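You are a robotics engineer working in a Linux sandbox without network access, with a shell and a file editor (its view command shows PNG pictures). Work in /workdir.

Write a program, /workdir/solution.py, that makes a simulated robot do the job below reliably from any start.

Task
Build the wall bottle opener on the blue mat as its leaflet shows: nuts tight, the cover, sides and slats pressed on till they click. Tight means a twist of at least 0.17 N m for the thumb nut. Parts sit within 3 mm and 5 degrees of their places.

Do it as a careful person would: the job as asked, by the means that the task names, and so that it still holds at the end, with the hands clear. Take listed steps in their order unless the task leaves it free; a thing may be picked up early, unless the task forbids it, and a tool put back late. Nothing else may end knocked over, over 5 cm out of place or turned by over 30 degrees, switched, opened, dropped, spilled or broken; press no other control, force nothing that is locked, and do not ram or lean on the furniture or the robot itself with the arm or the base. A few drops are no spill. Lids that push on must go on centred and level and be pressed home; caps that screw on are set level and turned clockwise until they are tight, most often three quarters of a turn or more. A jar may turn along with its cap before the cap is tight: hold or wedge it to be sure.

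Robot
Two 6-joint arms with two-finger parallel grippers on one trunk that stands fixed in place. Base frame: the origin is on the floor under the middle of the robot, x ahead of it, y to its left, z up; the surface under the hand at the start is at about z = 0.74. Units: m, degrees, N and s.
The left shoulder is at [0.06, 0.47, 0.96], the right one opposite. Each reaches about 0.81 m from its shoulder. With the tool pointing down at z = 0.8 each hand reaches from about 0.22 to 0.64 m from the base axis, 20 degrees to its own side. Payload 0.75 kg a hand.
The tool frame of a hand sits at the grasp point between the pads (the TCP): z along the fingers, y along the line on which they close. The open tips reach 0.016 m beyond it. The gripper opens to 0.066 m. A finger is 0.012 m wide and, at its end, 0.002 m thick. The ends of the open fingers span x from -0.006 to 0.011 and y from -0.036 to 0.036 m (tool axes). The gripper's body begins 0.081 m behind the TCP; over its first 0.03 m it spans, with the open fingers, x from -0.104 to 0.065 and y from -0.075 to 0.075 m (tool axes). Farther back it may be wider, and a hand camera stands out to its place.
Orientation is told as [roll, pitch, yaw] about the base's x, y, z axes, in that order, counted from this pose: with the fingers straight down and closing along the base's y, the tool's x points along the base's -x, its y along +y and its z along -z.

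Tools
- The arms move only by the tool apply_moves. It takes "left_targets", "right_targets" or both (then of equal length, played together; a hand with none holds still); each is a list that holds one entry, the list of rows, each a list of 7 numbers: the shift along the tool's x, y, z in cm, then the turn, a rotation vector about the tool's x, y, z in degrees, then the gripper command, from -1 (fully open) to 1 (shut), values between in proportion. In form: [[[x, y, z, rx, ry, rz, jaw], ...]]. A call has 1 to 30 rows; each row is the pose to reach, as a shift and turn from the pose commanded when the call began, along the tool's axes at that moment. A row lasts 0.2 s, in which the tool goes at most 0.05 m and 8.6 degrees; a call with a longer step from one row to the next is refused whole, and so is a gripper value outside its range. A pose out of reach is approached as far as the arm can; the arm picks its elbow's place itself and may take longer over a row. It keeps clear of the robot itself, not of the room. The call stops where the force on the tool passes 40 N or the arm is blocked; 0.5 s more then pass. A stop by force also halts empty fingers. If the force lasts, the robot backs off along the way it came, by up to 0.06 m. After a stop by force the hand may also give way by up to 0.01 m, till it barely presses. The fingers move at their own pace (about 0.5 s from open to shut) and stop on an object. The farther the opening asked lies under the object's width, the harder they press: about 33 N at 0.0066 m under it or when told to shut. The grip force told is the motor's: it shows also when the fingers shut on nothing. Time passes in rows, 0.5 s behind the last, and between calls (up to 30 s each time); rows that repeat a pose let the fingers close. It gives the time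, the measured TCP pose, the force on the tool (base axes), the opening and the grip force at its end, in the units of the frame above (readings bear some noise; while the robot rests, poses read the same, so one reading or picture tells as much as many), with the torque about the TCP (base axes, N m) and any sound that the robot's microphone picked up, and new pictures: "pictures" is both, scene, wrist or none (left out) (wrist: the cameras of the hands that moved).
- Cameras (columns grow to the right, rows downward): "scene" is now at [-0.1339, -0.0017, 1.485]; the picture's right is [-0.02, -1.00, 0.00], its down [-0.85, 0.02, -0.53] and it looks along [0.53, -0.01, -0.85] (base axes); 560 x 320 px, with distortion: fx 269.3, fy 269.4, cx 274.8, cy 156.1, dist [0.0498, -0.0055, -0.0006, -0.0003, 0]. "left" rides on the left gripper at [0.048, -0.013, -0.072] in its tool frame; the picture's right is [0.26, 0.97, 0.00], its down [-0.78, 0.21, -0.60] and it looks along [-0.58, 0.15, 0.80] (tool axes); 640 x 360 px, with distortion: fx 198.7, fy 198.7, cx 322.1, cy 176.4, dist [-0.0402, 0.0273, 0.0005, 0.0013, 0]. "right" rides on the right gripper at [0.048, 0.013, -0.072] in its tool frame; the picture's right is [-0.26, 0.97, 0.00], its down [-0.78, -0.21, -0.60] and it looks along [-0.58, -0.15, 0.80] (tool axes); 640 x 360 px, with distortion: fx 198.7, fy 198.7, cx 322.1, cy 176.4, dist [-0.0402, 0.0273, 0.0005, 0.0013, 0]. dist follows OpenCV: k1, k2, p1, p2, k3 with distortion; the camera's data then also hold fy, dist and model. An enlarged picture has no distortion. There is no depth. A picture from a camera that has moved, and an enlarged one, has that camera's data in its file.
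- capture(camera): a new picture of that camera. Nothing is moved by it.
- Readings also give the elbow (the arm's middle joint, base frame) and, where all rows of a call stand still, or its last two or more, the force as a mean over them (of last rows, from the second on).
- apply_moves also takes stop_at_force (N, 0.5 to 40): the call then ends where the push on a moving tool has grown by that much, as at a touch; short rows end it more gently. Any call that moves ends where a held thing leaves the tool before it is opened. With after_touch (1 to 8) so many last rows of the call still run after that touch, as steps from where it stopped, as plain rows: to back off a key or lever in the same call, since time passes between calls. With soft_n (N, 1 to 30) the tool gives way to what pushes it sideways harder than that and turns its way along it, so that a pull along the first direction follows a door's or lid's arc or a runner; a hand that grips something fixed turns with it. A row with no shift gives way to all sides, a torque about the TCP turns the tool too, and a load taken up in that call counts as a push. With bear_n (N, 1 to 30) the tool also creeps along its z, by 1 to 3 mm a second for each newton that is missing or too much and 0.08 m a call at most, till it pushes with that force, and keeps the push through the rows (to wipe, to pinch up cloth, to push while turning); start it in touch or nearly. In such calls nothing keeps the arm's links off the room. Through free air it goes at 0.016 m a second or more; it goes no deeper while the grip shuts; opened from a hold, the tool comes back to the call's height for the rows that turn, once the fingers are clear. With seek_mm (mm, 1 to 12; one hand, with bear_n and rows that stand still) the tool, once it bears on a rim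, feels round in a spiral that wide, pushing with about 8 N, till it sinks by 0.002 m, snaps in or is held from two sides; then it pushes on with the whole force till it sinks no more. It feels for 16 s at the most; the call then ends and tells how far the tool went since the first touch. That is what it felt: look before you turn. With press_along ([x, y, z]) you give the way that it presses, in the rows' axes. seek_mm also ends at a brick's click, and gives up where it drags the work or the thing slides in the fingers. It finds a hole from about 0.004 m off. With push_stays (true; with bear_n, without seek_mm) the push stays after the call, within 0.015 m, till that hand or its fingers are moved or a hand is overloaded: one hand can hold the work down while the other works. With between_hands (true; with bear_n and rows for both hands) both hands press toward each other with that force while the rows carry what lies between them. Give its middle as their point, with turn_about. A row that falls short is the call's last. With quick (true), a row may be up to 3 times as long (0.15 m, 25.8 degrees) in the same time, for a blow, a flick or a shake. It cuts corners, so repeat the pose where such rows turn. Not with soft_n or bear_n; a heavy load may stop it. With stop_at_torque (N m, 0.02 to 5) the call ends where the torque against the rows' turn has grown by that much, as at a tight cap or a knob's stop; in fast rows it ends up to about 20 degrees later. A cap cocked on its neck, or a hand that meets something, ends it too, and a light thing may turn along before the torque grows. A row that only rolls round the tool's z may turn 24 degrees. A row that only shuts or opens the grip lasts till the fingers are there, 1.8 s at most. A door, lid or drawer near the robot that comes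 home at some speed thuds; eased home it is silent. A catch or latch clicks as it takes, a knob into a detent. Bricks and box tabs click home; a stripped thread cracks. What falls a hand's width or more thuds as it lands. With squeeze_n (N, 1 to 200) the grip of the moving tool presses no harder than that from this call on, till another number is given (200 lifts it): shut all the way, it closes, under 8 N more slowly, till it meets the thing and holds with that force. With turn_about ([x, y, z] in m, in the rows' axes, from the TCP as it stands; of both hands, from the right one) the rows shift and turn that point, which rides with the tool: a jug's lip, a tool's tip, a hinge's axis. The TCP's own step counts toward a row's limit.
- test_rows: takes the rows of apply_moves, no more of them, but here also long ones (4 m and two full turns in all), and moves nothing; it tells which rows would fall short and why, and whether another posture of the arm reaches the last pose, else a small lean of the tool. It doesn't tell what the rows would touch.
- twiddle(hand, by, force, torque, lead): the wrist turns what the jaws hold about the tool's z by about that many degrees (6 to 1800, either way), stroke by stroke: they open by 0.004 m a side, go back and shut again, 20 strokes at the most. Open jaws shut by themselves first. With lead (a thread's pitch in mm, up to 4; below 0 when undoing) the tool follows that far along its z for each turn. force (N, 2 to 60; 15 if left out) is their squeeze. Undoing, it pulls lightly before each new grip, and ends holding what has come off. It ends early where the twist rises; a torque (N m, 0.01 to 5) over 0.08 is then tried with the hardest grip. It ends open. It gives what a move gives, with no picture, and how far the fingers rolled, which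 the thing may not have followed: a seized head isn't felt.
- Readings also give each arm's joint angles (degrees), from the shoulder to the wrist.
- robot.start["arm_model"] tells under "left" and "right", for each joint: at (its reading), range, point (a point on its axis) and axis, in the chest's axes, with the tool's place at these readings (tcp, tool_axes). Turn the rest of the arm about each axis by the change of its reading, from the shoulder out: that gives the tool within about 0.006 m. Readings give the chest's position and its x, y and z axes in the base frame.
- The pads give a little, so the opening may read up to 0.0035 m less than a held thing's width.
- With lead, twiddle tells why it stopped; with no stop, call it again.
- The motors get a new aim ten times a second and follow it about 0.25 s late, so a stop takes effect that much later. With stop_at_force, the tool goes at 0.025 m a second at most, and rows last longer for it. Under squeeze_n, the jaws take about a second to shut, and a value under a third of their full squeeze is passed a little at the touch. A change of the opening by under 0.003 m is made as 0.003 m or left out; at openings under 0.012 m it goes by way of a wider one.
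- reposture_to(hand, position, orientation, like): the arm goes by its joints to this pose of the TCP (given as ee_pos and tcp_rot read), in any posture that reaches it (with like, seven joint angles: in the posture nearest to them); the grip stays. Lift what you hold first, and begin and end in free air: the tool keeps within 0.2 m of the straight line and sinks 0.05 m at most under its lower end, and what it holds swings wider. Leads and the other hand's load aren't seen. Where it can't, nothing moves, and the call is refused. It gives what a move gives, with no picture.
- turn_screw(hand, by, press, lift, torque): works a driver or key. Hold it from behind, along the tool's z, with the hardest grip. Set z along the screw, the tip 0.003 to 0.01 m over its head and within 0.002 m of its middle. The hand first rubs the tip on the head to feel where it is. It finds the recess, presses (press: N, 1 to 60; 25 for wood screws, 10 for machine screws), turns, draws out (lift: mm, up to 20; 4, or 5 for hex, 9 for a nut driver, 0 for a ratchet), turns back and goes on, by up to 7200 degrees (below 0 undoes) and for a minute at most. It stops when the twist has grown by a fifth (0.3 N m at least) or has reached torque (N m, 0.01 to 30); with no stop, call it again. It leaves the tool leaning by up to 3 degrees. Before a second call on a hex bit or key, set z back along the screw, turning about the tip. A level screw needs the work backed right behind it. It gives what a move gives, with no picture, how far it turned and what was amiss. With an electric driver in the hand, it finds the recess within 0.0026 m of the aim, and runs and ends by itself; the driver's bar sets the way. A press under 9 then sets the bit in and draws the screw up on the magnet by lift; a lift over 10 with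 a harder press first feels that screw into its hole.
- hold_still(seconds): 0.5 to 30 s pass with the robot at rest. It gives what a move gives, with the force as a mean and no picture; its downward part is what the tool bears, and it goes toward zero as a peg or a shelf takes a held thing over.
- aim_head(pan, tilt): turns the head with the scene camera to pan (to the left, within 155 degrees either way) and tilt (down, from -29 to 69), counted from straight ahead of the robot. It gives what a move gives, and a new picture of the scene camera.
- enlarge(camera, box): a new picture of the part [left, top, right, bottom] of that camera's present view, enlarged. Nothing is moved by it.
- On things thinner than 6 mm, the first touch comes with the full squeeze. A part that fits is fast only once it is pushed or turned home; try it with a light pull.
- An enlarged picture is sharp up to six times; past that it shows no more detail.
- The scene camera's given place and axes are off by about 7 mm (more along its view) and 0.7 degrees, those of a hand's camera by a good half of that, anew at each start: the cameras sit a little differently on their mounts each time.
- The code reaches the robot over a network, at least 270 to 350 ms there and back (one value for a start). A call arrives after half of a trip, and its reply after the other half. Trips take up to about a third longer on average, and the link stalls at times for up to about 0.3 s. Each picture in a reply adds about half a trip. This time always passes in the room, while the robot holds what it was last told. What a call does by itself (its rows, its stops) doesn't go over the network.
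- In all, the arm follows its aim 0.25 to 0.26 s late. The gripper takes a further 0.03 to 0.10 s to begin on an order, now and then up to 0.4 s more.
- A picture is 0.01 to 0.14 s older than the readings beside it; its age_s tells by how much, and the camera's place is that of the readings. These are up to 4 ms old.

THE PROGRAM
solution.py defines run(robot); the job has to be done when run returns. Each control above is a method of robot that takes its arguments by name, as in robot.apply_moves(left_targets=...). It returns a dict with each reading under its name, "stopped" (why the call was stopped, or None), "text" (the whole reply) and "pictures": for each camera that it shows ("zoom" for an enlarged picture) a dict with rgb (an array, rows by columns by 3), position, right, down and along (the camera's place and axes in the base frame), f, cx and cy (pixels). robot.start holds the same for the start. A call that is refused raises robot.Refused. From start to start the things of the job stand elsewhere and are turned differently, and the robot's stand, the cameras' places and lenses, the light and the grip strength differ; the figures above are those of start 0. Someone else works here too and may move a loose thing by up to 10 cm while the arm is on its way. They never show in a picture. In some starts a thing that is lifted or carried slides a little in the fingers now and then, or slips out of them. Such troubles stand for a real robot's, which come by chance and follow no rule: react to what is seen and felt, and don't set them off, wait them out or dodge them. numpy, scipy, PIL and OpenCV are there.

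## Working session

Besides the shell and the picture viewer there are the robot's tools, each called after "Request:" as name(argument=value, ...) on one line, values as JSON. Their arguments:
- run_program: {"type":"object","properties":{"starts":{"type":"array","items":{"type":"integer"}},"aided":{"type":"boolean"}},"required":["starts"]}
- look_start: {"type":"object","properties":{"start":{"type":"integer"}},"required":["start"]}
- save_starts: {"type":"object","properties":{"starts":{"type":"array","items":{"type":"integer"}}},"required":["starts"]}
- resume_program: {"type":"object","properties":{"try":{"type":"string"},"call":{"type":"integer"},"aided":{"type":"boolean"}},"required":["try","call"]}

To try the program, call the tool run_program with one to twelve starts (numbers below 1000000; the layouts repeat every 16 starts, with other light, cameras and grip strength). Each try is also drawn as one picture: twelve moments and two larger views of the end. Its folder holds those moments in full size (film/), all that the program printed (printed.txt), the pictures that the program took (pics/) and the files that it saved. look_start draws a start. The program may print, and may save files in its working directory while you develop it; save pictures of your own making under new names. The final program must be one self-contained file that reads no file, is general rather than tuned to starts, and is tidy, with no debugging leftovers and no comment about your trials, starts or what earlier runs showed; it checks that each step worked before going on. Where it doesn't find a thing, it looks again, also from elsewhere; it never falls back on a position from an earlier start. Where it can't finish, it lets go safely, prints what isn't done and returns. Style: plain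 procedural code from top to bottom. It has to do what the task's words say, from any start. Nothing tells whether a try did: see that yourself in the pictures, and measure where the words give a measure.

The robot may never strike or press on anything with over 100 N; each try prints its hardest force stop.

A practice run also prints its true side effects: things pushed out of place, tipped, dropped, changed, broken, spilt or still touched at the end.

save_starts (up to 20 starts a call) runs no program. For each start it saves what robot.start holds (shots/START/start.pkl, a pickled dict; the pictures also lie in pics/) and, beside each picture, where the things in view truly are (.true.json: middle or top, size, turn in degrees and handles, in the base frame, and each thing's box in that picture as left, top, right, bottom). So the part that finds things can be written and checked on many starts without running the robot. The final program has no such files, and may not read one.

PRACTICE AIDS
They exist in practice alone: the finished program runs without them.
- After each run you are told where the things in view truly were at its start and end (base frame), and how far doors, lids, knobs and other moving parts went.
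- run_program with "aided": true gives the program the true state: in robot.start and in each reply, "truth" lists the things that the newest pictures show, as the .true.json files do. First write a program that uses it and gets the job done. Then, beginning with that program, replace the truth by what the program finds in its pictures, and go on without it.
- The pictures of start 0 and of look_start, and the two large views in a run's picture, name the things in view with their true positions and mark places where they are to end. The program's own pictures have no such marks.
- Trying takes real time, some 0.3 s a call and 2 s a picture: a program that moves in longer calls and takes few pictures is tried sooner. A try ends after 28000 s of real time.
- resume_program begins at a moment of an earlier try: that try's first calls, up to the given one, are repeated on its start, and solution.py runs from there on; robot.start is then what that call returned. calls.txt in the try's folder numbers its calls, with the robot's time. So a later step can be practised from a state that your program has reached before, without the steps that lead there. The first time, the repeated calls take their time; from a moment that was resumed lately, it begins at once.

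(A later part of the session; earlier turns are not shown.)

View /workdir/runs/046_start159/film.png

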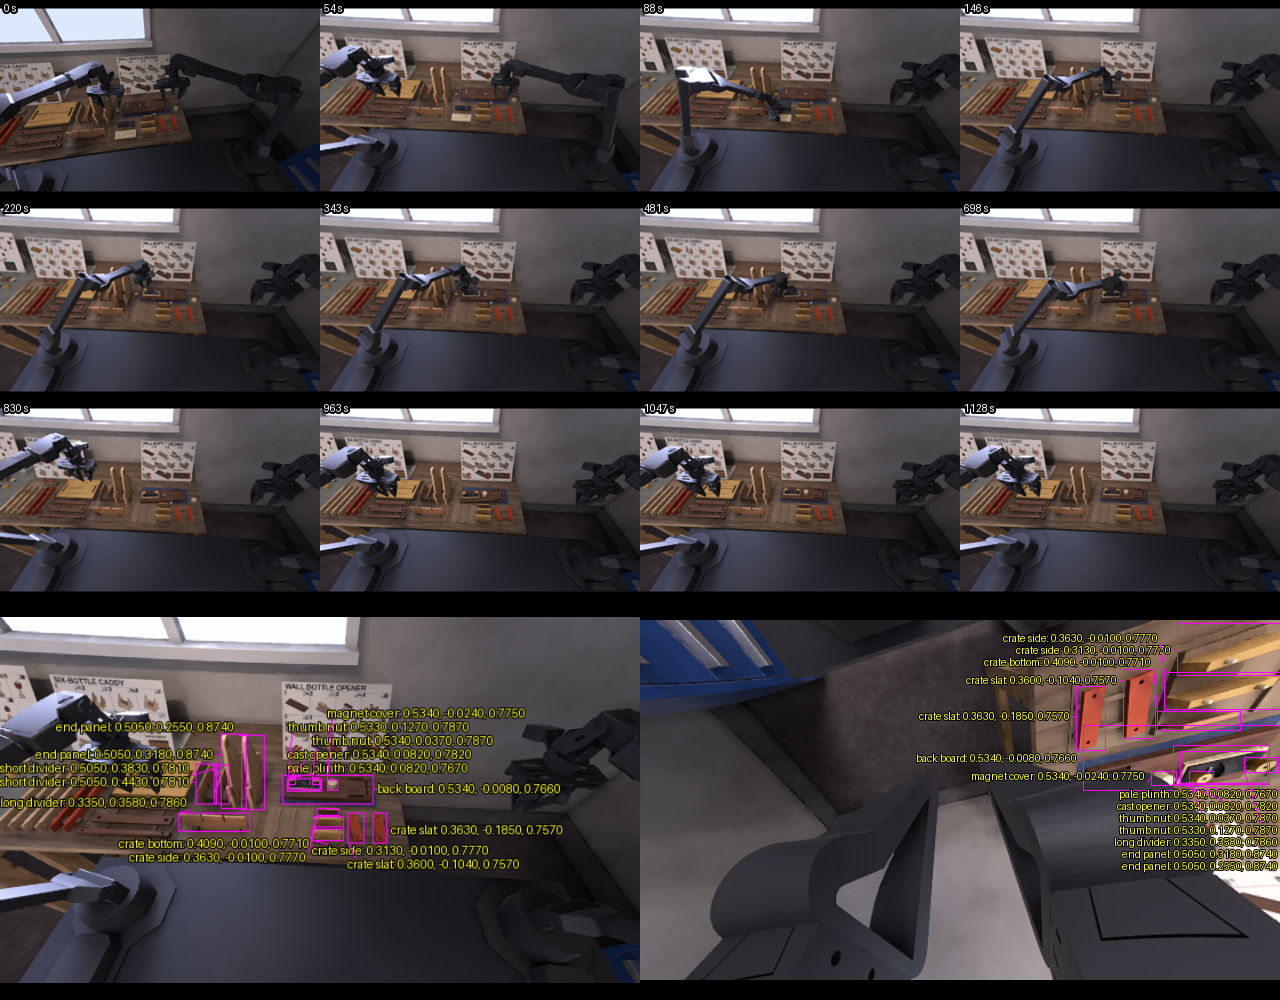

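```bash
cd /workdir; cat src/a_geometry.py src/h_run.py
```

```text
"""Builds the wall bottle opener on the blue mat, in the order of its leaflet.

Things are found and measured by fitting the edges of their shapes to the pictures. Each picture of
a hand camera also teaches the program how that arm's true pose differs from its readings.
Lengths are in metres and angles in radians; only the shapes are given in millimetres.
"""
import contextlib
import itertools

import cv2
import numpy as np
from scipy.spatial import ConvexHull
from scipy.spatial.transform import Rotation

MM = 0.001
DEG = np.pi / 180
TABLE = 0.74
UP = np.array([0.0, 0.0, 1.0])
HANDS = ('left', 'right')


# ---------------------------------------------------------------- rigid motions

def pose(turn=np.eye(3), place=(0, 0, 0)):
    out = np.zeros(np.broadcast_shapes(np.shape(turn)[:-2], np.shape(place)[:-1]) + (4, 4))
    out[..., :3, :3], out[..., :3, 3], out[..., 3, 3] = turn, place, 1
    return out


def rotation(vector):
    return Rotation.from_rotvec(vector).as_matrix()


def about(axis, angle):
    """Rotation matrices about the x, y or z axis (0, 1, 2), for one angle or an array of them."""
    i, j = (axis + 1) % 3, (axis + 2) % 3
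    out = np.zeros(np.shape(angle) + (3, 3))
    out[..., axis, axis] = 1
    out[..., i, i] = out[..., j, j] = np.cos(angle)
    out[..., j, i], out[..., i, j] = np.sin(angle), -np.sin(angle)
    return out


def flat(x, y, z, yaw=0.0):
    return pose(about(2, yaw), (x, y, z))


def raised(frame, height):
    return flat(0, 0, height) @ frame


def invert(frame):
    back = np.swapaxes(frame[..., :3, :3], -1, -2)
    return pose(back, -(back @ frame[..., :3, 3:])[..., 0])


def carry(frame, points):
    return points @ frame[:3, :3].T + frame[:3, 3]


def twisted(frame, twist, pivot=None):
    """The frame shifted by twist[:3] and turned by twist[3:] about the pivot (its origin if none)."""
    pivot = frame[:3, 3] if pivot is None else pivot
    turn = rotation(twist[3:])
    return pose(turn @ frame[:3, :3], pivot + turn @ (frame[:3, 3] - pivot) + twist[:3])


def difference(start, end):
    """The twist that takes start to end."""
    turn = Rotation.from_matrix(end[:3, :3] @ start[:3, :3].T).as_rotvec()
    return np.r_[end[:3, 3] - start[:3, 3], turn]


def size(vector):
    return float(np.linalg.norm(vector))


def yaw_of(frame):
    return np.arctan2(frame[1, 0], frame[0, 0])


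def upright(frame):
    return frame[2, 2] > 0.9


def spread(shift=0.0, height=0.0, tilt=0.0, yaw=0.0):
    """Columns of twists, each as large as the doubt about a pose in that direction."""
    sizes = np.array([shift, shift, height, tilt, tilt, yaw])
    return np.diag(sizes)[:, sizes > 0]


# ---------------------------------------------------------------- shapes

def straight_edge(start, end, normals, gap):
    start, end = np.array(start, float), np.array(end, float)
    length = size(end - start)
    count = max(1, round(length / gap))
    along = (end - start) / length
    points = start + np.outer(0.7 + (np.arange(count) + 0.5) / count * (length - 1.4), along)
    return np.hstack([points, np.tile(np.r_[along, normals[0], normals[1]], (count, 1))])


def round_edge(x, y, radius, z, slopes, gap):
    """A circle between two faces, whose normals rise by these slopes (degrees) from straight outward."""
    angle = np.linspace(0, 2 * np.pi, max(14, round(8 * radius / gap)), endpoint=False)
    out = np.column_stack([np.cos(angle), np.sin(angle), 0 * angle])
    normals = [out * np.cos(slope * DEG) + UP * np.sin(slope * DEG) for slope in slopes]
    return np.hstack([out * radius + (x, y, z), np.cross(UP, out), *normals])


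def box_edges(low, high, top_only, gap):
    edges = []
    for i, a, b in np.ndindex(3, 2, 2):
        j, k = (i + 1) % 3, (i + 2) % 3
        start = low.copy()
        start[j], start[k] = (low, high)[a][j], (low, high)[b][k]
        end = start.copy()
        end[i] = high[i]
        if not top_only:
            edges.append(straight_edge(start, end, (np.eye(3)[j] * (2 * a - 1), np.eye(3)[k] * (2 * b - 1)), gap))
        elif i < 2 and start[2] == high[2]:
            edges.append(straight_edge(start, end, (UP, UP), gap))
    return edges


def make_shape(*pieces, gap=1.2):
    """Edge points and convex solids of a list of pieces.

    box: a solid with slightly rounded edges; block: one without; rim: only the top edges of a box; rod: an upright
    cylinder with chamfers at its foot and head; cap: one with a rounded head; hole: a circle on a face that looks up or down;
    wire: one edge; hull: a solid round points.
    """
    edges, rods, corners = [np.zeros((0, 12))], [], []
    for kind, *numbers in pieces:
        numbers = np.array(numbers, float)
        if kind in ('box', 'block', 'rim'):
            low, high = numbers[0::2], numbers[1::2]
            if kind != 'block':
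                inset = 0.17 * (kind == 'box')
                edges += box_edges(low + inset, high - inset, kind == 'rim', gap)
            if kind != 'rim':
                corners.append(np.array([np.where(pick, high, low) for pick in np.ndindex(2, 2, 2)]))
        elif kind in ('rod', 'cap'):
            x, y, radius, low, high, foot, head = numbers
            circles = [(radius, low + foot, (0, -45 if foot else -90))]
            if kind == 'cap':
                circles += [(radius - head * (1 - np.cos(slope * DEG)), high - head * (1 - np.sin(slope * DEG)), (slope - 15, slope + 15))
                            for slope in (15, 45, 75)]
            else:
                circles += [(radius, high - head, (0, 45)), (radius - head, high, (45, 90))] if head else [(radius, high, (0, 90))]
            edges += [round_edge(x, y, *circle, gap) for circle in circles]
            rods.append(np.array([x, y, radius, low + foot, high - head]) * MM)
            ring = about(2, np.arange(12) * np.pi / 6) @ (radius, 0, 0)
            corners.append(np.vstack([ring + (x, y, low), ring + (x, y, high)]))
        elif kind == 'hole':
            edges.append(round_edge(*numbers[:4], [90 * numbers[4]] * 2, gap))
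        elif kind == 'wire':
            edges.append(straight_edge(*numbers, (UP, -UP), gap))
        else:
            corners.append(numbers)
    edges = np.vstack(edges)
    edges[:, :3] *= MM
    solids = [(np.unique(ConvexHull(c * MM).equations.round(7), axis=0), c.min(0) * MM, c.max(0) * MM) for c in corners]
    every = np.vstack(corners) * MM
    return {'edges': edges, 'gap': gap * MM, 'rods': rods, 'solids': solids, 'corners': every,
            'middle': (every.min(0) + every.max(0)) / 2, 'radius': size(np.ptp(every, axis=0)) / 2}


def both_faces(x, y, radius, top):
    return ('hole', x, y, radius, top, 1), ('hole', x, y, radius, 0, -1)


# The poses of panels in the tray's rack, seen from the mat's middle.
SLOTS = [flat(x, 0, 0.0065, np.pi / 2) for x in (-0.222, -0.172, -0.122)]
SHAPES = {
    'bench': make_shape(
        ('rim', -75, 75, -180, 180, 0, 2), ('box', -255, -95, -205, 215, 0, 4),
        ('block', -75, 75, -180, 180, -9, 2),
        ('block', -250, -100, 167, 177, 0, 12), ('block', -250, -100, 113, 123, 0, 12),
        ('block', -153, -143, -200, -80, 0, 12), ('block', -207, -197, -200, -80, 0, 12),
        ('block', -242, -106, -46, 46, 0, 18), gap=3),
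    'board': make_shape(
        ('box', -165, 165, -56, 56, 0, 19.9), ('rim', 142.7, 151.6, -36.7, 36.7, 0, 19.8),
        ('rim', 77.5, 138.5, 36.7, 49.3, 0, 19.8), ('rim', 77.5, 138.5, -49.3, -36.7, 0, 19.8),
        ('rod', 16, 0, 13.3, 20, 28, 0, 1), ('hole', 16, 0, 10.6, 28, 1),
        ('rod', -135, 0, 2.7, 20, 49, 0, 0), ('rod', -45, 0, 2.7, 20, 49, 0, 0), gap=2),
    'plinth': make_shape(('box', -64, 64, -26, 26, 0, 10), *both_faces(-45, 0, 3.5, 10), *both_faces(45, 0, 3.5, 10)),
    'opener': make_shape(
        ('box', -58, 58, -21, 21, 0, 5), *both_faces(-45, 0, 3.5, 5), *both_faces(45, 0, 3.5, 5),
        ('hull', (-23, -5, 5), (-23, 5, 5), *[(x, y, z) for x, w, h in ((-12, 16, 16), (9, 19, 21))
                                              for y, z in ((-w, 5), (-0.65 * w, h), (0.65 * w, h), (w, 5))]),
        ('rim', 20, 24, -12.5, 12.5, 5, 12), ('block', 20, 24, -12.5, 12.5, 5, 12)),
    'nut': make_shape(('rod', 0, 0, 11.8, 8, 21, 0, 0), ('rod', 0, 0, 7.6, 0, 8, 0, 0), *both_faces(0, 0, 3, 21)),
    'slug': make_shape(('rod', 0, 0, 10, 0, 20, 1, 1)),
    'cover': make_shape(('cap', 0, 0, 18, 0, 26, 0, 2), ('hole', 0, 0, 13.6, 0, -1)),
    'bottom': make_shape(('box', -36, 36, -4, 4, 0, 49)),
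    'side': make_shape(('box', -48, 48, -6, 6, 9.3, 52), ('box', -30, 30, -6, 6, 0, 9.3),
                       ('rod', -29, 0, 3, 52, 61, 0, 1), ('rod', 29, 0, 3, 52, 61, 0, 1)),
    'slat': make_shape(('box', -17, 17, -54, 54, 0, 10), *both_faces(0, -43, 3.3, 10), *both_faces(0, 43, 3.3, 10)),
}

# What else stands on the table, seen from the mat's middle: the next kit and the leaflet.
SURROUNDINGS = make_shape(
    ('block', -295, 600, -268, 900, -40, 0), ('block', -257, 85, 243, 700, -9, 4),
    ('block', -88, 28, 246, 520, 0, 26), ('block', -126, 66, 257, 335, 20, 127), ('block', -99, 41, 335, 470, 0, 80),
    ('hull', *[(x, y, z) for y in (257, 335) for x, z in ((-102, 125), (42, 125), (-57, 262), (-3, 262))]),
    ('block', -215, -185, 262, 480, 0, 88),
    ('hull', *[(x, y, z) for y in (-240, 240) for x, z in ((160, 0), (400, 0), (250, 270), (400, 270))]))

# One finger in the tool's frame, with y counted from its gripping face.
FINGER_WIRES = [((4.85, -0.1, 16), (-4.85, -0.1, 16)), ((-5, 0, 15), (-17.7, 3.5, -20)), ((5.15, 3.4, 15), (12.3, 18.4, -20)),
                ((-0.9, 2.1, -3), (4.6, 4.7, -30)), ((-1.6, 2, -3), (-11.2, 4.7, -30))]
FINGER_HULLS = [[(x, y, z) for x, z, inner, outer in ((5, 16, 0, 3), (-5, 16, 0, 3), (16.2, -38, 5.6, 26.3), (-24.4, -38, 5.6, 26.3))
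                 for y in (inner, outer)],
                [(x, y, z) for y in (6, 31) for x, z in ((16, -39), (25, -51), (26.5, -58), (24, -66), (28, -85), (-28, -85), (-25, -39))]]


def finger_shape(opening):
    """Both fingers in the tool's frame, at this opening."""
    pieces = []
    for side in (-1, 1):
        def at(*points):
            return [(x, side * (opening / 2 / MM + y), z) for x, y, z in points]
        pieces += [('wire', *at(*wire)) for wire in FINGER_WIRES]
        pieces += [('hull', *at(*hull)) for hull in FINGER_HULLS]
    return make_shape(*pieces)


def outline(shape, eye):
    """Points and directions of those edges of a shape that face the eye, all in the shape's frame.

    Where a surface is rounded, an edge shows only as a silhouette.
    """
    edges = shape['edges']
    ray = eye - edges[:, :3]
    first, second = (ray * edges[:, 6:9]).sum(1) > 0, (ray * edges[:, 9:]).sum(1) > 0
    rounded = np.abs((edges[:, 6:9] * edges[:, 9:]).sum(1) - np.cos(30 * DEG)) < 0.01
    parts, shown = [edges[:, :6]], [np.where(rounded, first ^ second, first | second)]
    for x, y, radius, low, high in shape['rods']:
        away = np.hypot(eye[0] - x, eye[1] - y)
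        heights = np.linspace(low + MM, high - MM, max(2, round((high - low) / shape['gap'])))
        for side in (-1, 1):
            angle = np.arctan2(eye[1] - y, eye[0] - x) + side * np.arccos(min(1, radius / away))
            line = np.tile([x + radius * np.cos(angle), y + radius * np.sin(angle), 0, 0, 0, 1], (len(heights), 1))
            line[:, 2] = heights
            parts.append(line)
            shown.append(np.full(len(heights), away > 1.3 * radius))
    index = np.nonzero(np.concatenate(shown))[0]
    edges = np.vstack(parts)[index]
    return edges[:, :3], edges[:, 3:], index


def hidden(points, eye, body):
    """Which points the body hides from the eye."""
    back = invert(body['pose'])
    eye = carry(back, eye)
    rays = carry(back, points) - eye
    out = np.zeros(len(points), bool)
    for planes, _, _ in body['shape']['solids']:
        rate = rays @ planes[:, :3].T + 1e-12
        share = -(planes[:, :3] @ eye + planes[:, 3] + 0.0008) / rate
        out |= np.where(rate < 0, share, 0).max(1) < np.minimum(np.where(rate > 0, share, 1).min(1), 1)
    return out


def distance(points, bodies, limit=0.07):
    """How far each point is from the nearest body, up to the limit; below zero inside one."""
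    every = points.reshape(-1, 3)
    out = np.full(len(every), limit)
    for body in bodies:
        local = carry(invert(body['pose']), every)
        shape = body['shape']
        around = np.nonzero(((local - shape['middle']) ** 2).sum(1) < (shape['radius'] + limit) ** 2)[0]
        local = local[around]
        for planes, low, high in shape['solids']:
            outside = np.linalg.norm(np.maximum(np.maximum(low - local, local - high), 0), axis=1)
            near = outside < out[around]
            depth = (local[near] @ planes[:, :3].T + planes[:, 3]).max(1)
            depth = np.where(depth > 0, np.maximum(depth, outside[near]), depth)
            out[around[near]] = np.minimum(out[around[near]], depth)
    return out.reshape(points.shape[:-1])




# ---------------------------------------------------------------- the job

# The leaflet's steps: the part, and its place on the board (mm and degrees).
STEPS = [(kind, flat(u * MM, v * MM, z * MM, yaw * DEG)) for kind, u, v, z, yaw in (
    ('plinth', -90, 0, 20, 0), ('opener', -90, 0, 30, 0), ('nut', -135, 0, 35, 0), ('nut', -45, 0, 35, 0),
    ('slug', 16, 0, 20, 0), ('cover', 16, 0, 20, 0), ('bottom', 147.15, 0, 12, 90),
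    ('side', 108, 43, 10.6, 0), ('side', 108, -43, 10.6, 0), ('slat', 137, 0, 62.6, 0), ('slat', 79, 0, 62.6, 0))]


def do_step(job, kind, place):
    """Brings a part of this kind to its place, making up for what goes wrong. Returns whether that step is done."""
    job['failures'] = 0
    for _ in range(40):
        plan = plan_step(job, kind, place)
        job['log']('PLAN', kind, plan and (plan['move'], plan['arm']['hand'], round(float(plan['cost']), 1), round(-np.arcsin(plan['grasp'][2, 0]) / DEG), np.round(carry(plan['grasp'], TIP) * 1e3)))
        arm, part, worked = None, None, False
        if plan is None:
            useless = [body for body in job['parts'] if body['kind'] == kind and body['state'] == 'loose']
            job['sought in vain'] = [(kind, middle_of(body)) for body in useless] * 2
        elif plan['move'] == 'slide':
            worked = slide_board(job, plan)
        else:
            arm, part = plan['arm'], plan['part']
            part['place'] = invert(job['board']['pose']) @ plan['goal']
            if pick_up(job, plan):
                worked = put_down(job, arm, plan['goal']) if plan['move'] == 'rest' else fit_part(job, arm)
            if worked and plan['move'] == 'fit':
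                return kind != 'nut' or any(screw_tight(job, part) for _ in range(2))
        if not worked and not (plan and 'outdated' in plan):
            job['log']('FAILED', kind)
            job['failures'] += 1 if plan else 3
            known = arm is not None and arm['held'] is not None and free_hand(job, arm)
            if job['failures'] > 17:
                break
            survey(job, None if known else part)
    return False


def centre_board(job):
    """Slides the board back to the mat's middle as far as it has left that."""
    for _ in range(4):
        plan = plan_centring(job)
        if plan is None:
            return
        if not slide_board(job, plan):
            survey(job)


def steps_for(job):
    """The leaflet's steps, with the side that is farther from the robot before the other."""
    steps = list(STEPS)
    steps[7:9] = sorted(steps[7:9], key=lambda step: -(job['board']['pose'] @ step[1])[0, 3])
    return steps


def make_job(robot):
    return {'robot': robot, 'arms': [make_arm(robot, hand) for hand in HANDS], 'scene fix': np.eye(4), 'parts': [],
            'overviews': [], 'first places': [], 'sought in vain': [], 'blocked rests': [], 'failures': 0}


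def run(robot):
    job = make_job(robot)
    left = list(STEPS)
    try:
        if not get_ready(job):
            print('Nothing is done: the board and the mat were not found.')
            return
        left = steps_for(job)
        while left and do_step(job, *left[0]):
            left.pop(0)
            if len(left) in (3, 0):
                centre_board(job)
    except robot.Refused as refusal:
        print('The robot refused a call:', refusal)
    try:
        for arm in job['arms']:
            if arm['held'] is not None:
                free_hand(job, arm)
            go_home(job, arm)
    except robot.Refused as refusal:
        print('The hands could not be taken clear:', refusal)
    print('Not done: ' + ', '.join(kind for kind, _ in left) if left else 'The bottle opener is built.')
```

```bash
cd /workdir; cat src/e_plan.py
```

```text
# ---------------------------------------------------------------- planning grasps and ways

# Boxes round the right gripper's body in the tool's frame; the left one is its mirror image.
GRIPPER_BOXES = [(-28, 28, -75, 75, -112, -83), (-104, -28, -25, 25, -130, -83), (-28, 28, -32, 32, -200, -112),
                 (36, 60, 1, 25, -92, -68), (28, 64, -8, 32, -104, -84)]
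ARM_RADIUS = 0.034
LEANS, ALL_LEANS = np.arange(-35, 66, 5) * DEG, np.arange(-180, 180, 5) * DEG
TURNS = range(0, 360, 10)
# Grasps of each part: places of the fingertips' middle (mm), turns of the closing line (degrees)
# and the width between the fingers (mm).
GRASPS = {
    'plinth': ([(x, 0, z) for x in range(-54, 55, 9) for z in (4, 7)], (0, 180), 52),
    'opener': ([(x, 0, z) for x in range(-48, 49, 8) for z in (2, 4.5)], (0, 180), 42),
    'nut': ([(0, 0, 12)], TURNS, 23.6),
    'slug': ([(0, 0, 12)], TURNS, 20),
    'cover': ([(0, 0, 11)], TURNS, 36),
    'bottom': ([(x, 0, 30) for x in range(-24, 25, 8)], (0, 180), 8),
    'side': ([(x, 0, 34) for x in range(-36, 37, 9)], (0, 180), 12),
    'slat': ([(0, y, z) for y in range(-30, 31, 10) for z in (3, 7)], (90, 270), 34),
}
# How far over its place a part is let go where the fingers can't follow it all the way.
DROP = {'plinth': 0.005, 'opener': 0.007, 'slug': 0.004}
HOVER = 0.035
STROKE_OPENING, RIM_OPENING = 0.034, 0.031
KNOB = UP * 0.0145
# Grasps by which the board is dragged: a point on it, turns of the closing line and the width there.
HANDLES = {'inner stud': ((-0.045, 0, 0.033), TURNS, 0.0056), 'outer stud': ((-0.135, 0, 0.033), TURNS, 0.0056),
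           'plinth': ((-0.1, 0, 0.028), (0, 180), 0.052), 'bottom': ((0.147, 0, 0.033), (90, 270), 0.008)}
# How far from the board's middle the mat's friction acts.
FRICTION_RADIUS = 0.15
# The cost above which a move isn't tried, and the cost of one more move.
COST_LIMIT, DETOUR = 14.0, 2.5


def things(job, *but):
    """Everything that stands on the table and whose place is known."""
    bodies = [job['bench'], job['surroundings'], job['board'], *[part for part in job['parts'] if part['state'] != 'held']]
    return [body for body in bodies if not any(body is other for other in but)]


def assembly(job):
    return [job['board'], *[part for part in job['parts'] if part['state'] == 'set']]


def surface_points(low, high, gap):
    axes = [np.linspace(a, b, int((b - a) / gap) + 2) for a, b in zip(low, high)]
    points = np.stack(np.meshgrid(*axes), -1).reshape(-1, 3)
    return points[((points == low) | (points == high)).any(1)]


def gripper_points(hand, opening):
    """Points on the fingers and on the gripper's body, in the tool's frame."""
    tip, root = np.array(FINGER_HULLS[0]).reshape(2, 4, 3)
    rings = [tip + share * (root - tip) for share in np.linspace(0, 1, 9) ** 1.5]
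    finger = np.vstack([*rings, *[(ring[:2] + ring[2:]) / 2 for ring in rings], FINGER_HULLS[1]]) * MM + (0, opening / 2, 0)
    body = np.vstack([surface_points(box[0::2], box[1::2], 22) for box in GRIPPER_BOXES]) * MM
    return np.vstack([finger, finger * (1, -1, 1)]), body * (1, -1 if hand == 'left' else 1, 1)


def placed(frames, points):
    return points @ np.swapaxes(frames[..., :3, :3], -1, -2) + frames[..., None, :3, 3]


def clearance(arm, grips, opening, obstacles, load=None):
    """The room left round the fingers, and round the rest of the arm, at each of these poses."""
    fingers, body = gripper_points(arm['hand'], opening)
    if load is not None:
        fingers = np.vstack([fingers, load])
    elbow = arm_at(arm['hand'], joints_for(arm, grips))[1]
    wrist = grips[:, :3, 3] - HAND * grips[:, :3, 2]
    forearm = wrist[:, None] + np.linspace(0, 1, 10)[:, None] * (elbow - wrist)[:, None]
    rest = np.minimum(distance(placed(grips, body), obstacles, 0.03).min(1), distance(forearm, obstacles).min(1) - ARM_RADIUS)
    return distance(placed(grips, fingers), obstacles, 0.03).min(1), rest


def hand_pose(point, turn, lean, roll=0.0):
    """The tool's pose with its fingertips round a point. A lean above zero lowers the camera; a roll lowers one finger."""
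    axes = about(2, turn) @ about(0, roll) @ DOWN @ about(1, -lean)
    return pose(axes, point - axes @ TIP)


def backed(grips, way):
    """The fingers' poses drawn back by this way, as nearly straight up as their faces allow."""
    up = UP - grips[..., :3, 1] * grips[..., 2:3, 1]
    return pose(place=way * up / np.linalg.norm(up, axis=-1, keepdims=True)) @ grips


def off_trunk(grips):
    body = grips[..., :3, 3] - 0.087 * grips[..., :3, 2]
    return (body[..., 0] > 0.262) | (body[..., 2] > 0.9)


def reach_costs(arm, grips):
    margin = np.minimum(*[joint_margin(joints_for(arm, raised(grips, height))) for height in (0, HOVER)])
    allowed = (margin > 0) & off_trunk(grips) & (grips[..., 2, 2] < -0.3)
    return np.where(allowed, 5 * np.exp(-np.abs(margin) / (5 * DEG)) + 8 * grips[..., 2, 1] ** 2, np.inf)


def room_costs(arm, grips, opening, obstacles):
    fingers, rest = clearance(arm, np.vstack([grips, raised(grips, HOVER)]), opening, obstacles)
    room = np.minimum(fingers, rest / 2 - 0.001).reshape(2, -1).min(0)
    return np.where(room > 0, 5 * np.exp(-np.abs(room) / 0.002), np.inf)


def lean_cost(lean):
    return ((lean / DEG - 20) / 25) ** 2


def cheapest(arm, awkward, stages, limit):
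    """The best row of poses, with one pose out of each stage's row: its cost and those poses.

    A stage is an array of rows of poses, the fingers' opening and the obstacles. Room is checked only
    for the leaders.
    """
    costs = [reach_costs(arm, stage[0]) for stage in stages]
    checked = [cost == np.inf for cost in costs]
    while True:
        total = awkward + sum(cost.min(1) for cost in costs)
        leaders = np.argsort(total)[:6]
        if total[leaders[0]] >= limit:
            return np.inf, None
        picks = [(leaders[0], cost[leaders[0]].argmin()) for cost in costs]
        if all(done[pick] for done, pick in zip(checked, picks)):
            return total[leaders[0]], [stage[0][pick] for stage, pick in zip(stages, picks)]
        for (poses, opening, obstacles), cost, done in zip(stages, costs, checked):
            todo = np.zeros(cost.shape, bool)
            todo[leaders[:, None], np.argsort(cost[leaders], kind='stable')[:, :3]] = True
            todo &= ~done
            if todo.any():
                cost[todo] += room_costs(arm, poses[todo], opening, obstacles)
                done |= todo


def open_for(width):
    return min(FULL_OPENING, width + 0.014)


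def grasp_families(part):
    """Sets of grasps of a part, each with its rows of poses that hold it alike, their costs, and the width between the fingers.

    A fallen round part may be approached from any side, or be taken by its ends.
    """
    points, turns, width = GRASPS[part['kind']]
    fallen = part['kind'] in ROUND and not upright(part['pose'])
    rows = list(itertools.product(points, [turns] if part['kind'] in ROUND else [[turn] for turn in turns], ALL_LEANS if fallen else LEANS))
    grasps = np.array([hand_pose(np.array(point) * MM, np.array(row) * DEG, lean) for point, row, lean in rows])
    if not fallen:
        costs = [lean_cost(lean) + (np.hypot(*point[:2]) / 28) ** 2 + 0.5 * (point[2] - points[0][2]) for point, _, lean in rows]
        return [(grasps, np.array(costs), width * MM)]
    middle = part['shape']['middle']
    by_ends = np.array([hand_pose(middle, np.array(turns) * DEG, 0, roll * DEG) for roll in (90, -90)])
    return [(grasps, np.zeros(len(rows)), width * MM), (by_ends, np.ones(2), 2 * middle[2])]


def plan_transfer(job, part, goal, obstacles, drop=0.0, limit=COST_LIMIT):
    """The cheapest way for one hand to take a part to a goal among these obstacles; or None.

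    Where room is short, the wide open fingers take a round part off their middle and draw it in.
    """
    kind, best = part['kind'], None
    ends = np.array([goal @ flat(0, 0, 0, turn * DEG) for turn in range(0, 360, 360 if kind in ROUND else SYMMETRY[kind])])
    for grasps, awkward, width in grasp_families(part):
        awkward = awkward + CHANCE.uniform(0, min(job['failures'], 3), len(awkward))
        setting = (raised(ends @ grasps, drop), width + 0.008, obstacles)
        spare = (FULL_OPENING - width) / 2 - 0.004
        for aside, arm in itertools.product((0, spare, -spare) if kind in ROUND else (0,), job['arms']):
            opening = open_for(width + 2 * abs(aside))
            taking = (part['pose'] @ grasps @ flat(0, aside, 0), opening, things(job, part))
            cost, poses = cheapest(arm, awkward + 4 * (aside != 0), [taking, setting], limit)
            if poses is not None:
                grasp, limit = invert(part['pose']) @ poses[0], cost
                best = {'cost': cost, 'arm': arm, 'part': part, 'grasp': grasp, 'width': width, 'opening': opening,
                        'goal': raised(poses[1], -drop) @ flat(0, aside, 0) @ invert(grasp)}
    return best


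def handles(job):
    """Where the fingers can hold the board as far as it is built."""
    kinds = [body['kind'] for body in assembly(job)]
    return [HANDLES[kind] for kind in ('plinth', 'bottom') if kind in kinds] or [HANDLES['inner stud'], HANDLES['outer stud']]


def dragged(job, point, shift):
    """The board's pose after one of its points was dragged along the table by this shift."""
    frame, step = job['board']['pose'], np.r_[shift[:2], 0] / 4
    for _ in range(4):
        lever = frame[:3, :3] @ (point[0], point[1], 0)
        turn = np.cross(lever, step) / (FRICTION_RADIUS ** 2 + lever @ lever)
        frame = twisted(frame, np.r_[step, turn], frame[:3, 3] + lever)
    return frame


def with_board_at(job, frame):
    """The job as it will be with the board at this pose."""
    change, built = frame @ invert(job['board']['pose']), [id(body) for body in assembly(job)]
    parts = [dict(part, pose=change @ part['pose']) if id(part) in built else part for part in job['parts']]
    return dict(job, board=dict(job['board'], pose=frame), parts=parts)


def has_room(job, goal):
    """Whether the board can slide to this pose: on the mat for the most part, and clear of the tray and the loose parts."""
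    board = job['board']
    now, then = [carry(invert(job['bench']['pose']) @ frame, board['shape']['corners'][:8])[:, :2] for frame in (board['pose'], goal)]
    inside = (then >= np.minimum(now.min(0), (-0.091, -0.232))) & (then <= np.maximum(now.max(0), (0.115, 0.232)))
    loose = [carry(part['pose'], surface_points(*part['shape']['solids'][0][1:], 0.01)) for part in job['parts'] if part['state'] == 'loose']
    way = [dict(board, pose=frame) for frame in between(board['pose'], goal, 0.01)]
    return inside.all() and not (loose and distance(np.vstack(loose), way).min() < 0.004)


def plan_slide(job, handle, goal, limit=COST_LIMIT):
    """The cheapest way to drag the board to this pose by a handle; or None."""
    (point, turns, width), board, best = handle, job['board'], None
    rows = list(itertools.product(turns, LEANS))
    grasps = np.array([[hand_pose(np.array(point), turn * DEG, lean)] for turn, lean in rows])
    stages = [(frame @ grasps, open_for(width), things(with_board_at(job, frame))) for frame in (board['pose'], goal)]
    for arm in job['arms']:
        cost, poses = cheapest(arm, np.array([lean_cost(lean) for _, lean in rows]), stages, limit)
        if poses is not None:
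            grasp, limit = invert(board['pose']) @ poses[0], cost
            best = {'move': 'slide', 'cost': cost, 'arm': arm, 'part': board, 'grasp': grasp, 'width': width,
                    'opening': open_for(width), 'goal': goal}
    return best


def plan_centring(job):
    """The slide that brings the board nearest to lying straight on the mat's middle; None if none helps much."""
    board, corners = job['board'], job['board']['shape']['corners'][:8]
    across = invert(job['bench']['pose']) @ board['pose']
    centred = job['bench']['pose'] @ flat(0, 0, 0.002, np.sign(across[1, 0]) * np.pi / 2)

    def astray(frame):
        return np.sqrt(((carry(frame, corners) - carry(centred, corners)) ** 2).sum(1).mean())
    best, least = None, astray(board['pose']) - 0.004
    for handle, share in itertools.product(handles(job), (1, 0.5)):
        point = np.array(handle[0])
        goal = dragged(job, point, share * (carry(centred, point) - carry(board['pose'], point)))
        plan = astray(goal) < least and has_room(job, goal) and plan_slide(job, handle, goal, COST_LIMIT / 2)
        if plan:
            best, least = plan, astray(goal)
    return best


def rests(job, part):
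    """Free places where the part can be put down."""
    if part['kind'] in ROUND:
        spots = [('board', flat(u, 0, 0.02)) for u in (0.06, 0.085, 0.11)]
        spots += [('bench', flat(x, -0.232, 0)) for x in np.arange(-0.24, 0.05, 0.04)]
        spots += [('bench', flat(x, y, 0.004)) for x in (-0.22, -0.13) for y in (-0.1, 0.08, 0.145)]
    elif part['kind'] in SLOTTED:
        spots = [('bench', slot) for slot in SLOTS]
    else:
        yaws = np.array({'slat': [0], 'plinth': [90], 'opener': [90, -90]}[part['kind']]) * DEG
        spots = [('bench', flat(x, 0.145, 0.012, yaw)) for x in (-0.22, -0.175, -0.13) for yaw in yaws]
        spots += [('bench', flat(-0.175, y, 0.012, yaw + np.pi / 2)) for y in (-0.175, -0.14, -0.105) for yaw in yaws]
    others = [body for body in things(job, part) if body['kind'] in GRASPS]
    points = surface_points(part['shape']['corners'].min(0), part['shape']['corners'].max(0), 0.01)
    frames = [job[body]['pose'] @ spot for body, spot in spots]
    return [frame for frame in frames if distance(carry(frame, points), others).min() > 0.012
            and all(size(frame[:3, 3] - blocked) > 0.01 for blocked in job['blocked rests'])]


def plan_fit(job, part, place, limit):
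    """The next move that brings a part to its place: straight there, or first to a rest from where a
    hand can do that better. None if there is none within the limit."""
    goal, drop = job['board']['pose'] @ place, DROP.get(part['kind'], 0)
    without = dict(job, parts=[other for other in job['parts'] if other is not part])
    best = plan_transfer(job, part, goal, things(without), drop, limit)
    if best is not None:
        best, limit = dict(best, move='fit'), best['cost']
    for rest in rests(job, part) if limit > DETOUR else []:
        then = plan_transfer(without, dict(part, pose=rest), goal, things(without), drop, limit - DETOUR)
        plan = then and plan_transfer(job, part, rest, things(without), 0, 2 * (limit - DETOUR - then['cost']))
        if plan is not None:
            limit = DETOUR + then['cost'] + plan['cost'] / 2
            best = dict(plan, move='rest', cost=limit)
    return best


def plan_righting(job, part):
    """The next move that helps to stand a fallen round part up; or None.

    From its head it is laid on its side. From its side it is stood up, or else laid where that can be done.
    """
    without = dict(job, parts=[other for other in job['parts'] if other is not part])
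    obstacles, stands, best, limit = things(without), rests(job, part), None, 2.5 * COST_LIMIT
    sides = [(flat(*rest[:3, 3], yaw * DEG) @ lying(part['kind'], 90), rest) for rest in stands[:6] for yaw in range(0, 360, 30)]
    on_head = part['pose'][2, 2] < -0.5
    for goal, stand in [(rest, None) for rest in stands if not on_head] + sides:
        extra = 0 if stand is None else 2 * DETOUR
        if stand is not None and limit > extra:
            then = plan_transfer(without, dict(part, pose=goal), stand, obstacles, 0, min(limit - extra, 2 * DETOUR))
            extra += then['cost'] if then else 2 * DETOUR if on_head else np.inf
        plan = limit > extra and plan_transfer(job, part, goal, obstacles, 0, limit - extra)
        if plan:
            best, limit = dict(plan, move='rest'), plan['cost'] + extra
    return best


def rim_grasps(job, arm, nut, guesses):
    """Poses that hold a nut's knob with one finger lower than the other, and the least margin that each leaves.

    A guess is a turn, a lean, a roll, and a shift of the fingers along their x and their z.
    """
    centre, axis = carry(nut['pose'], KNOB), nut['pose'][:3, 2]
    grips = hand_pose(centre, *guesses.T[:3]) @ pose(place=np.insert(guesses[:, 3:], 1, 0, axis=1))
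    slant = grips[:, :3, 1] @ axis
    rim = 0.0118 * (grips[:, :3, 1] - np.outer(slant, axis)) / np.sqrt(1 - slant ** 2)[:, None]
    flanks = np.stack([side * rim + height * axis for side in (1, -1) for height in np.linspace(-0.0065, 0.0065, 5)], 1)
    across, _, along = placed(invert(grips), centre + flanks).T
    on_pads = np.minimum(0.016 - along, 0.006 + 0.2 * (0.016 - along) - np.abs(across)).reshape(2, 5, -1).max(1).min(0)
    both = np.array([grips, backed(grips, HOVER)])
    margins = np.minimum(on_pads, (joint_margin(joints_for(arm, both)).min(0) / DEG + 2.3) * 0.003)
    near = (margins > -0.002) & (np.abs(slant) < 0.68)
    fingers, rest = clearance(arm, both[:, near].reshape(-1, 4, 4), RIM_OPENING, things(job, nut))
    margins[near] = np.minimum(margins[near], np.minimum(2 * fingers + 0.003, rest / 2 + 0.005).reshape(2, -1).min(0))
    return grips, np.where(near, margins, -1)


def plan_fetch(job, nut):
    """A way to bring a nut that no level grasp reaches to a rest, with one finger lower than the other; or None."""
    best, least, as_it_lies = None, 0, lying('nut', np.arccos(np.clip(nut['pose'][2, 2], -1, 1)) / DEG)
    places = [flat(*rest[:3, 3], yaw * DEG) @ as_it_lies for rest in rests(job, nut) for yaw in range(0, 360, 60)]
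    for arm, side in itertools.product(job['arms'], (1, -1)):
        low = np.array([0, -60 * DEG, (26 * side - 16) * DEG, -0.005, -0.004])
        high = np.array([360 * DEG, 65 * DEG, (26 * side + 16) * DEG, 0.005, 0.01])
        guesses = CHANCE.uniform(low, high, (20000, 5))
        for scatter in (6, 4, 3, 2, 1, 1):
            guesses = guesses[np.argsort(-rim_grasps(job, arm, nut, guesses)[1])[:25]]
            near = CHANCE.normal(np.repeat(guesses, 16, axis=0), scatter * np.array([DEG, DEG, DEG, 0.3 * MM, 0.3 * MM]))
            guesses = np.vstack([guesses, np.clip(near, low, high)])
        grips, margins = rim_grasps(job, arm, nut, guesses)
        grasp = invert(nut['pose']) @ grips[margins.argmax()]
        width = 0.0236 * size(grasp[:2, 1]) + 0.013 * abs(grasp[2, 1])
        rest = best_rest(arm, dict(nut, grip=invert(grasp), width=width), places, things(job, nut))
        if margins.max() > least and rest is not None:
            least = margins.max()
            best = {'move': 'rest', 'cost': least, 'arm': arm, 'part': nut, 'grasp': grasp, 'width': width,
                    'opening': RIM_OPENING, 'goal': rest, 'any hold': True}
    return best


def plan_step(job, kind, place):
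    """The next move toward this step; or None. Where the place is hard to reach, it slides the board.

    Of two nuts the harder one is fetched first, while there is more room round it. A part that lies
    in the way at the place goes before any other.
    """
    parts = []
    for part in job['parts']:
        if part['kind'] == kind and part['state'] == 'loose':
            reached = plan_transfer(job, part, part['pose'], things(job, part), 0, 1.6 * COST_LIMIT)
            if reached and (kind not in ROUND or upright(part['pose'])):
                parts.append(part)
            elif plan := reached and plan_righting(job, part) or kind == 'nut' and plan_fetch(job, part):
                return plan
    spot = carry(job['board']['pose'] @ place, SHAPES[kind]['middle'])
    parts = [part for part in parts if size(middle_of(part) - spot) < 0.04] or parts
    plans = sorted(filter(None, (plan_fit(job, part, place, COST_LIMIT) for part in parts)), key=lambda plan: plan['cost'])
    if kind == 'nut' and plans and not job['failures']:
        return next((plan for plan in plans if plan['part'].get('came from') is not None), plans[-1])
    best, limit = (plans[0], plans[0]['cost']) if plans else (None, COST_LIMIT)
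    shifts = itertools.product((-0.04, -0.033, -0.026, -0.018, -0.01, 0), (0, -0.02, 0.02, -0.04, 0.04, -0.06, 0.06))
    for shift, handle, part in itertools.product(sorted(shifts, key=size)[1:], handles(job), parts):
        extra, goal = 1.6 * DETOUR + size(shift) / 0.03, dragged(job, handle[0], np.array(shift))
        plan = limit > extra and has_room(job, goal) and plan_slide(job, handle, goal, 4 * (limit - extra))
        then = plan and plan_fit(with_board_at(job, goal), part, place, limit - extra - plan['cost'] / 4)
        if then:
            best, limit = plan, extra + then['cost'] + plan['cost'] / 4
    return best or plan_centring(job)


def best_rest(arm, part, places, obstacles):
    """The one of these places at which a hand can best put down a part that it holds; or None."""
    turns = np.arange(0, 360, SYMMETRY[part['kind']]) * DEG
    grips = np.reshape([place @ flat(0, 0, 0, turns) @ invert(part['grip']) for place in places], (-1, len(turns), 4, 4))
    far = np.array([size(place[:3, 3] - part['pose'][:3, 3]) for place in places]) / 0.15
    for spare, limit in ((0.024, COST_LIMIT), (0.008, 3 * COST_LIMIT)):
        poses = places and cheapest(arm, far, [(raised(grips, 0.002), part['width'] + spare, obstacles)], limit)[1]
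        if poses:
            return raised(poses[0], -0.002) @ part['grip']
    return None


def plan_touch(job, point):
    """The arm and the pose with which shut fingertips come best to this point; or None."""
    leans = LEANS[np.abs(LEANS) < 36 * DEG]
    grips = np.array([hand_pose(point, np.array(TURNS) * DEG, lean) for lean in leans])
    plans = [(*cheapest(arm, (leans / (15 * DEG)) ** 2, [(grips, 0, things(job))], COST_LIMIT), arm) for arm in job['arms']]
    _, poses, arm = min(plans, key=lambda plan: plan[0])
    return poses and (arm, poses[0])


def nut_centre(job, nut):
    return carry(job['board']['pose'] @ nut['place'], UP * 0.016)


def plan_stroke(job, nut):
    """The arm, the turns and the lean of a long and easy clockwise stroke round a nut on its stud; or None."""
    turns, best, limit = -np.array(TURNS) * DEG, None, COST_LIMIT
    for arm, lean in itertools.product(job['arms'], LEANS[LEANS > 0]):
        grips = hand_pose(nut_centre(job, nut), turns, lean)
        costs = reach_costs(arm, grips) + lean_cost(lean)
        some = costs < limit
        if some.any():
            costs[some] += room_costs(arm, grips[some], STROKE_OPENING, things(job, nut))
        joints = joints_for(arm, grips)
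        costs[np.abs(joints - np.roll(joints, 1, axis=0)).max(1) > 40 * DEG] = np.inf
        for first, span in itertools.product(range(len(grips)), (3, 6, 9, 12, 15)):
            cost = costs[(first + np.arange(span + 1)) % len(grips)].max() + 30 / span
            if cost < limit:
                best, limit = (arm, turns[first] - np.arange(0, 10 * span + 1, 7.5) * DEG, lean), cost
    return best


def stretch(arm, first, last):
    """Closely spaced joint readings from first to last, without the first."""
    twist = difference(*arm_at(arm['hand'], np.array([first, last]))[0])
    count = int(np.ceil(max(size(twist[:3]) / 0.025, np.abs(last - first).max() / (5 * DEG))))
    return np.linspace(first, last, count + 1)[1:]


def plan_way(job, arm, goal):
    """Joint readings that lead to the goal's clear of everything, round one corner near each end; or None."""
    ends = np.array([arm['joints'], goal])
    load = None if arm['held'] is None else carry(arm['held']['grip'], arm['held']['shape']['corners'])

    def room_at(path):
        grips = true_tool(arm, path, arm['error']) @ arm['fingers']
        room = np.minimum(*clearance(arm, grips, arm['opening'], things(job), load))
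        return np.where(off_trunk(grips), room, -1), grips[:, :3, 3]
    end_rooms, end_places = room_at(ends)

    def lack(first, last):
        """By how much the way misses the room that is asked, which grows with the distance from both ends."""
        path = stretch(arm, first, last)
        if not len(path):
            return 0
        rooms, places = room_at(path)
        asked = (0.8 * end_rooms + 0.15 * np.linalg.norm(places[:, None] - end_places, axis=2)).min(1)
        return max(0, (np.minimum(asked, 0.022) - rooms).max()) if rooms.min() > min(0, end_rooms.min() - 0.001) else 1
    lifts = np.array([(0, -lift - fold, fold, 0, 0, 0) for fold in (0, 12, 30) for lift in (0, 4, 8, 13, 20, 28)])
    swerves = CHANCE.normal((0, -20, 8, 0, 0, 0), (12, 12, 18, 20, 20, 25), (40, 6))
    best, least = None, 0.008
    for shifts, count in ((lifts[:1], 1), (lifts, 40), (swerves, 80)):
        corners = []
        for end in ends:
            low, high = np.minimum(JOINT_RANGE[0] + 2 * DEG, end), np.maximum(JOINT_RANGE[1] - 2 * DEG, end)
            corners.append([(lack(corner, end), corner) for corner in np.clip(end + shifts * DEG, low, high)])
        pairs = [(max(a[0], b[0]), size(a[1] - ends[0]) + size(b[1] - ends[1]), a[1], b[1]) for a, b in itertools.product(*corners)]
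        for worst, _, first, last in sorted(pairs, key=lambda pair: pair[0] * 300 + pair[1])[:count]:
            worst = worst if worst >= least else max(worst, lack(first, last))
            if worst < least:
                least = worst
                best = np.vstack([stretch(arm, *part) for part in ((ends[0], first), (first, last), (last, goal))] + [goal])
            if least == 0:
                return best
    return best
```

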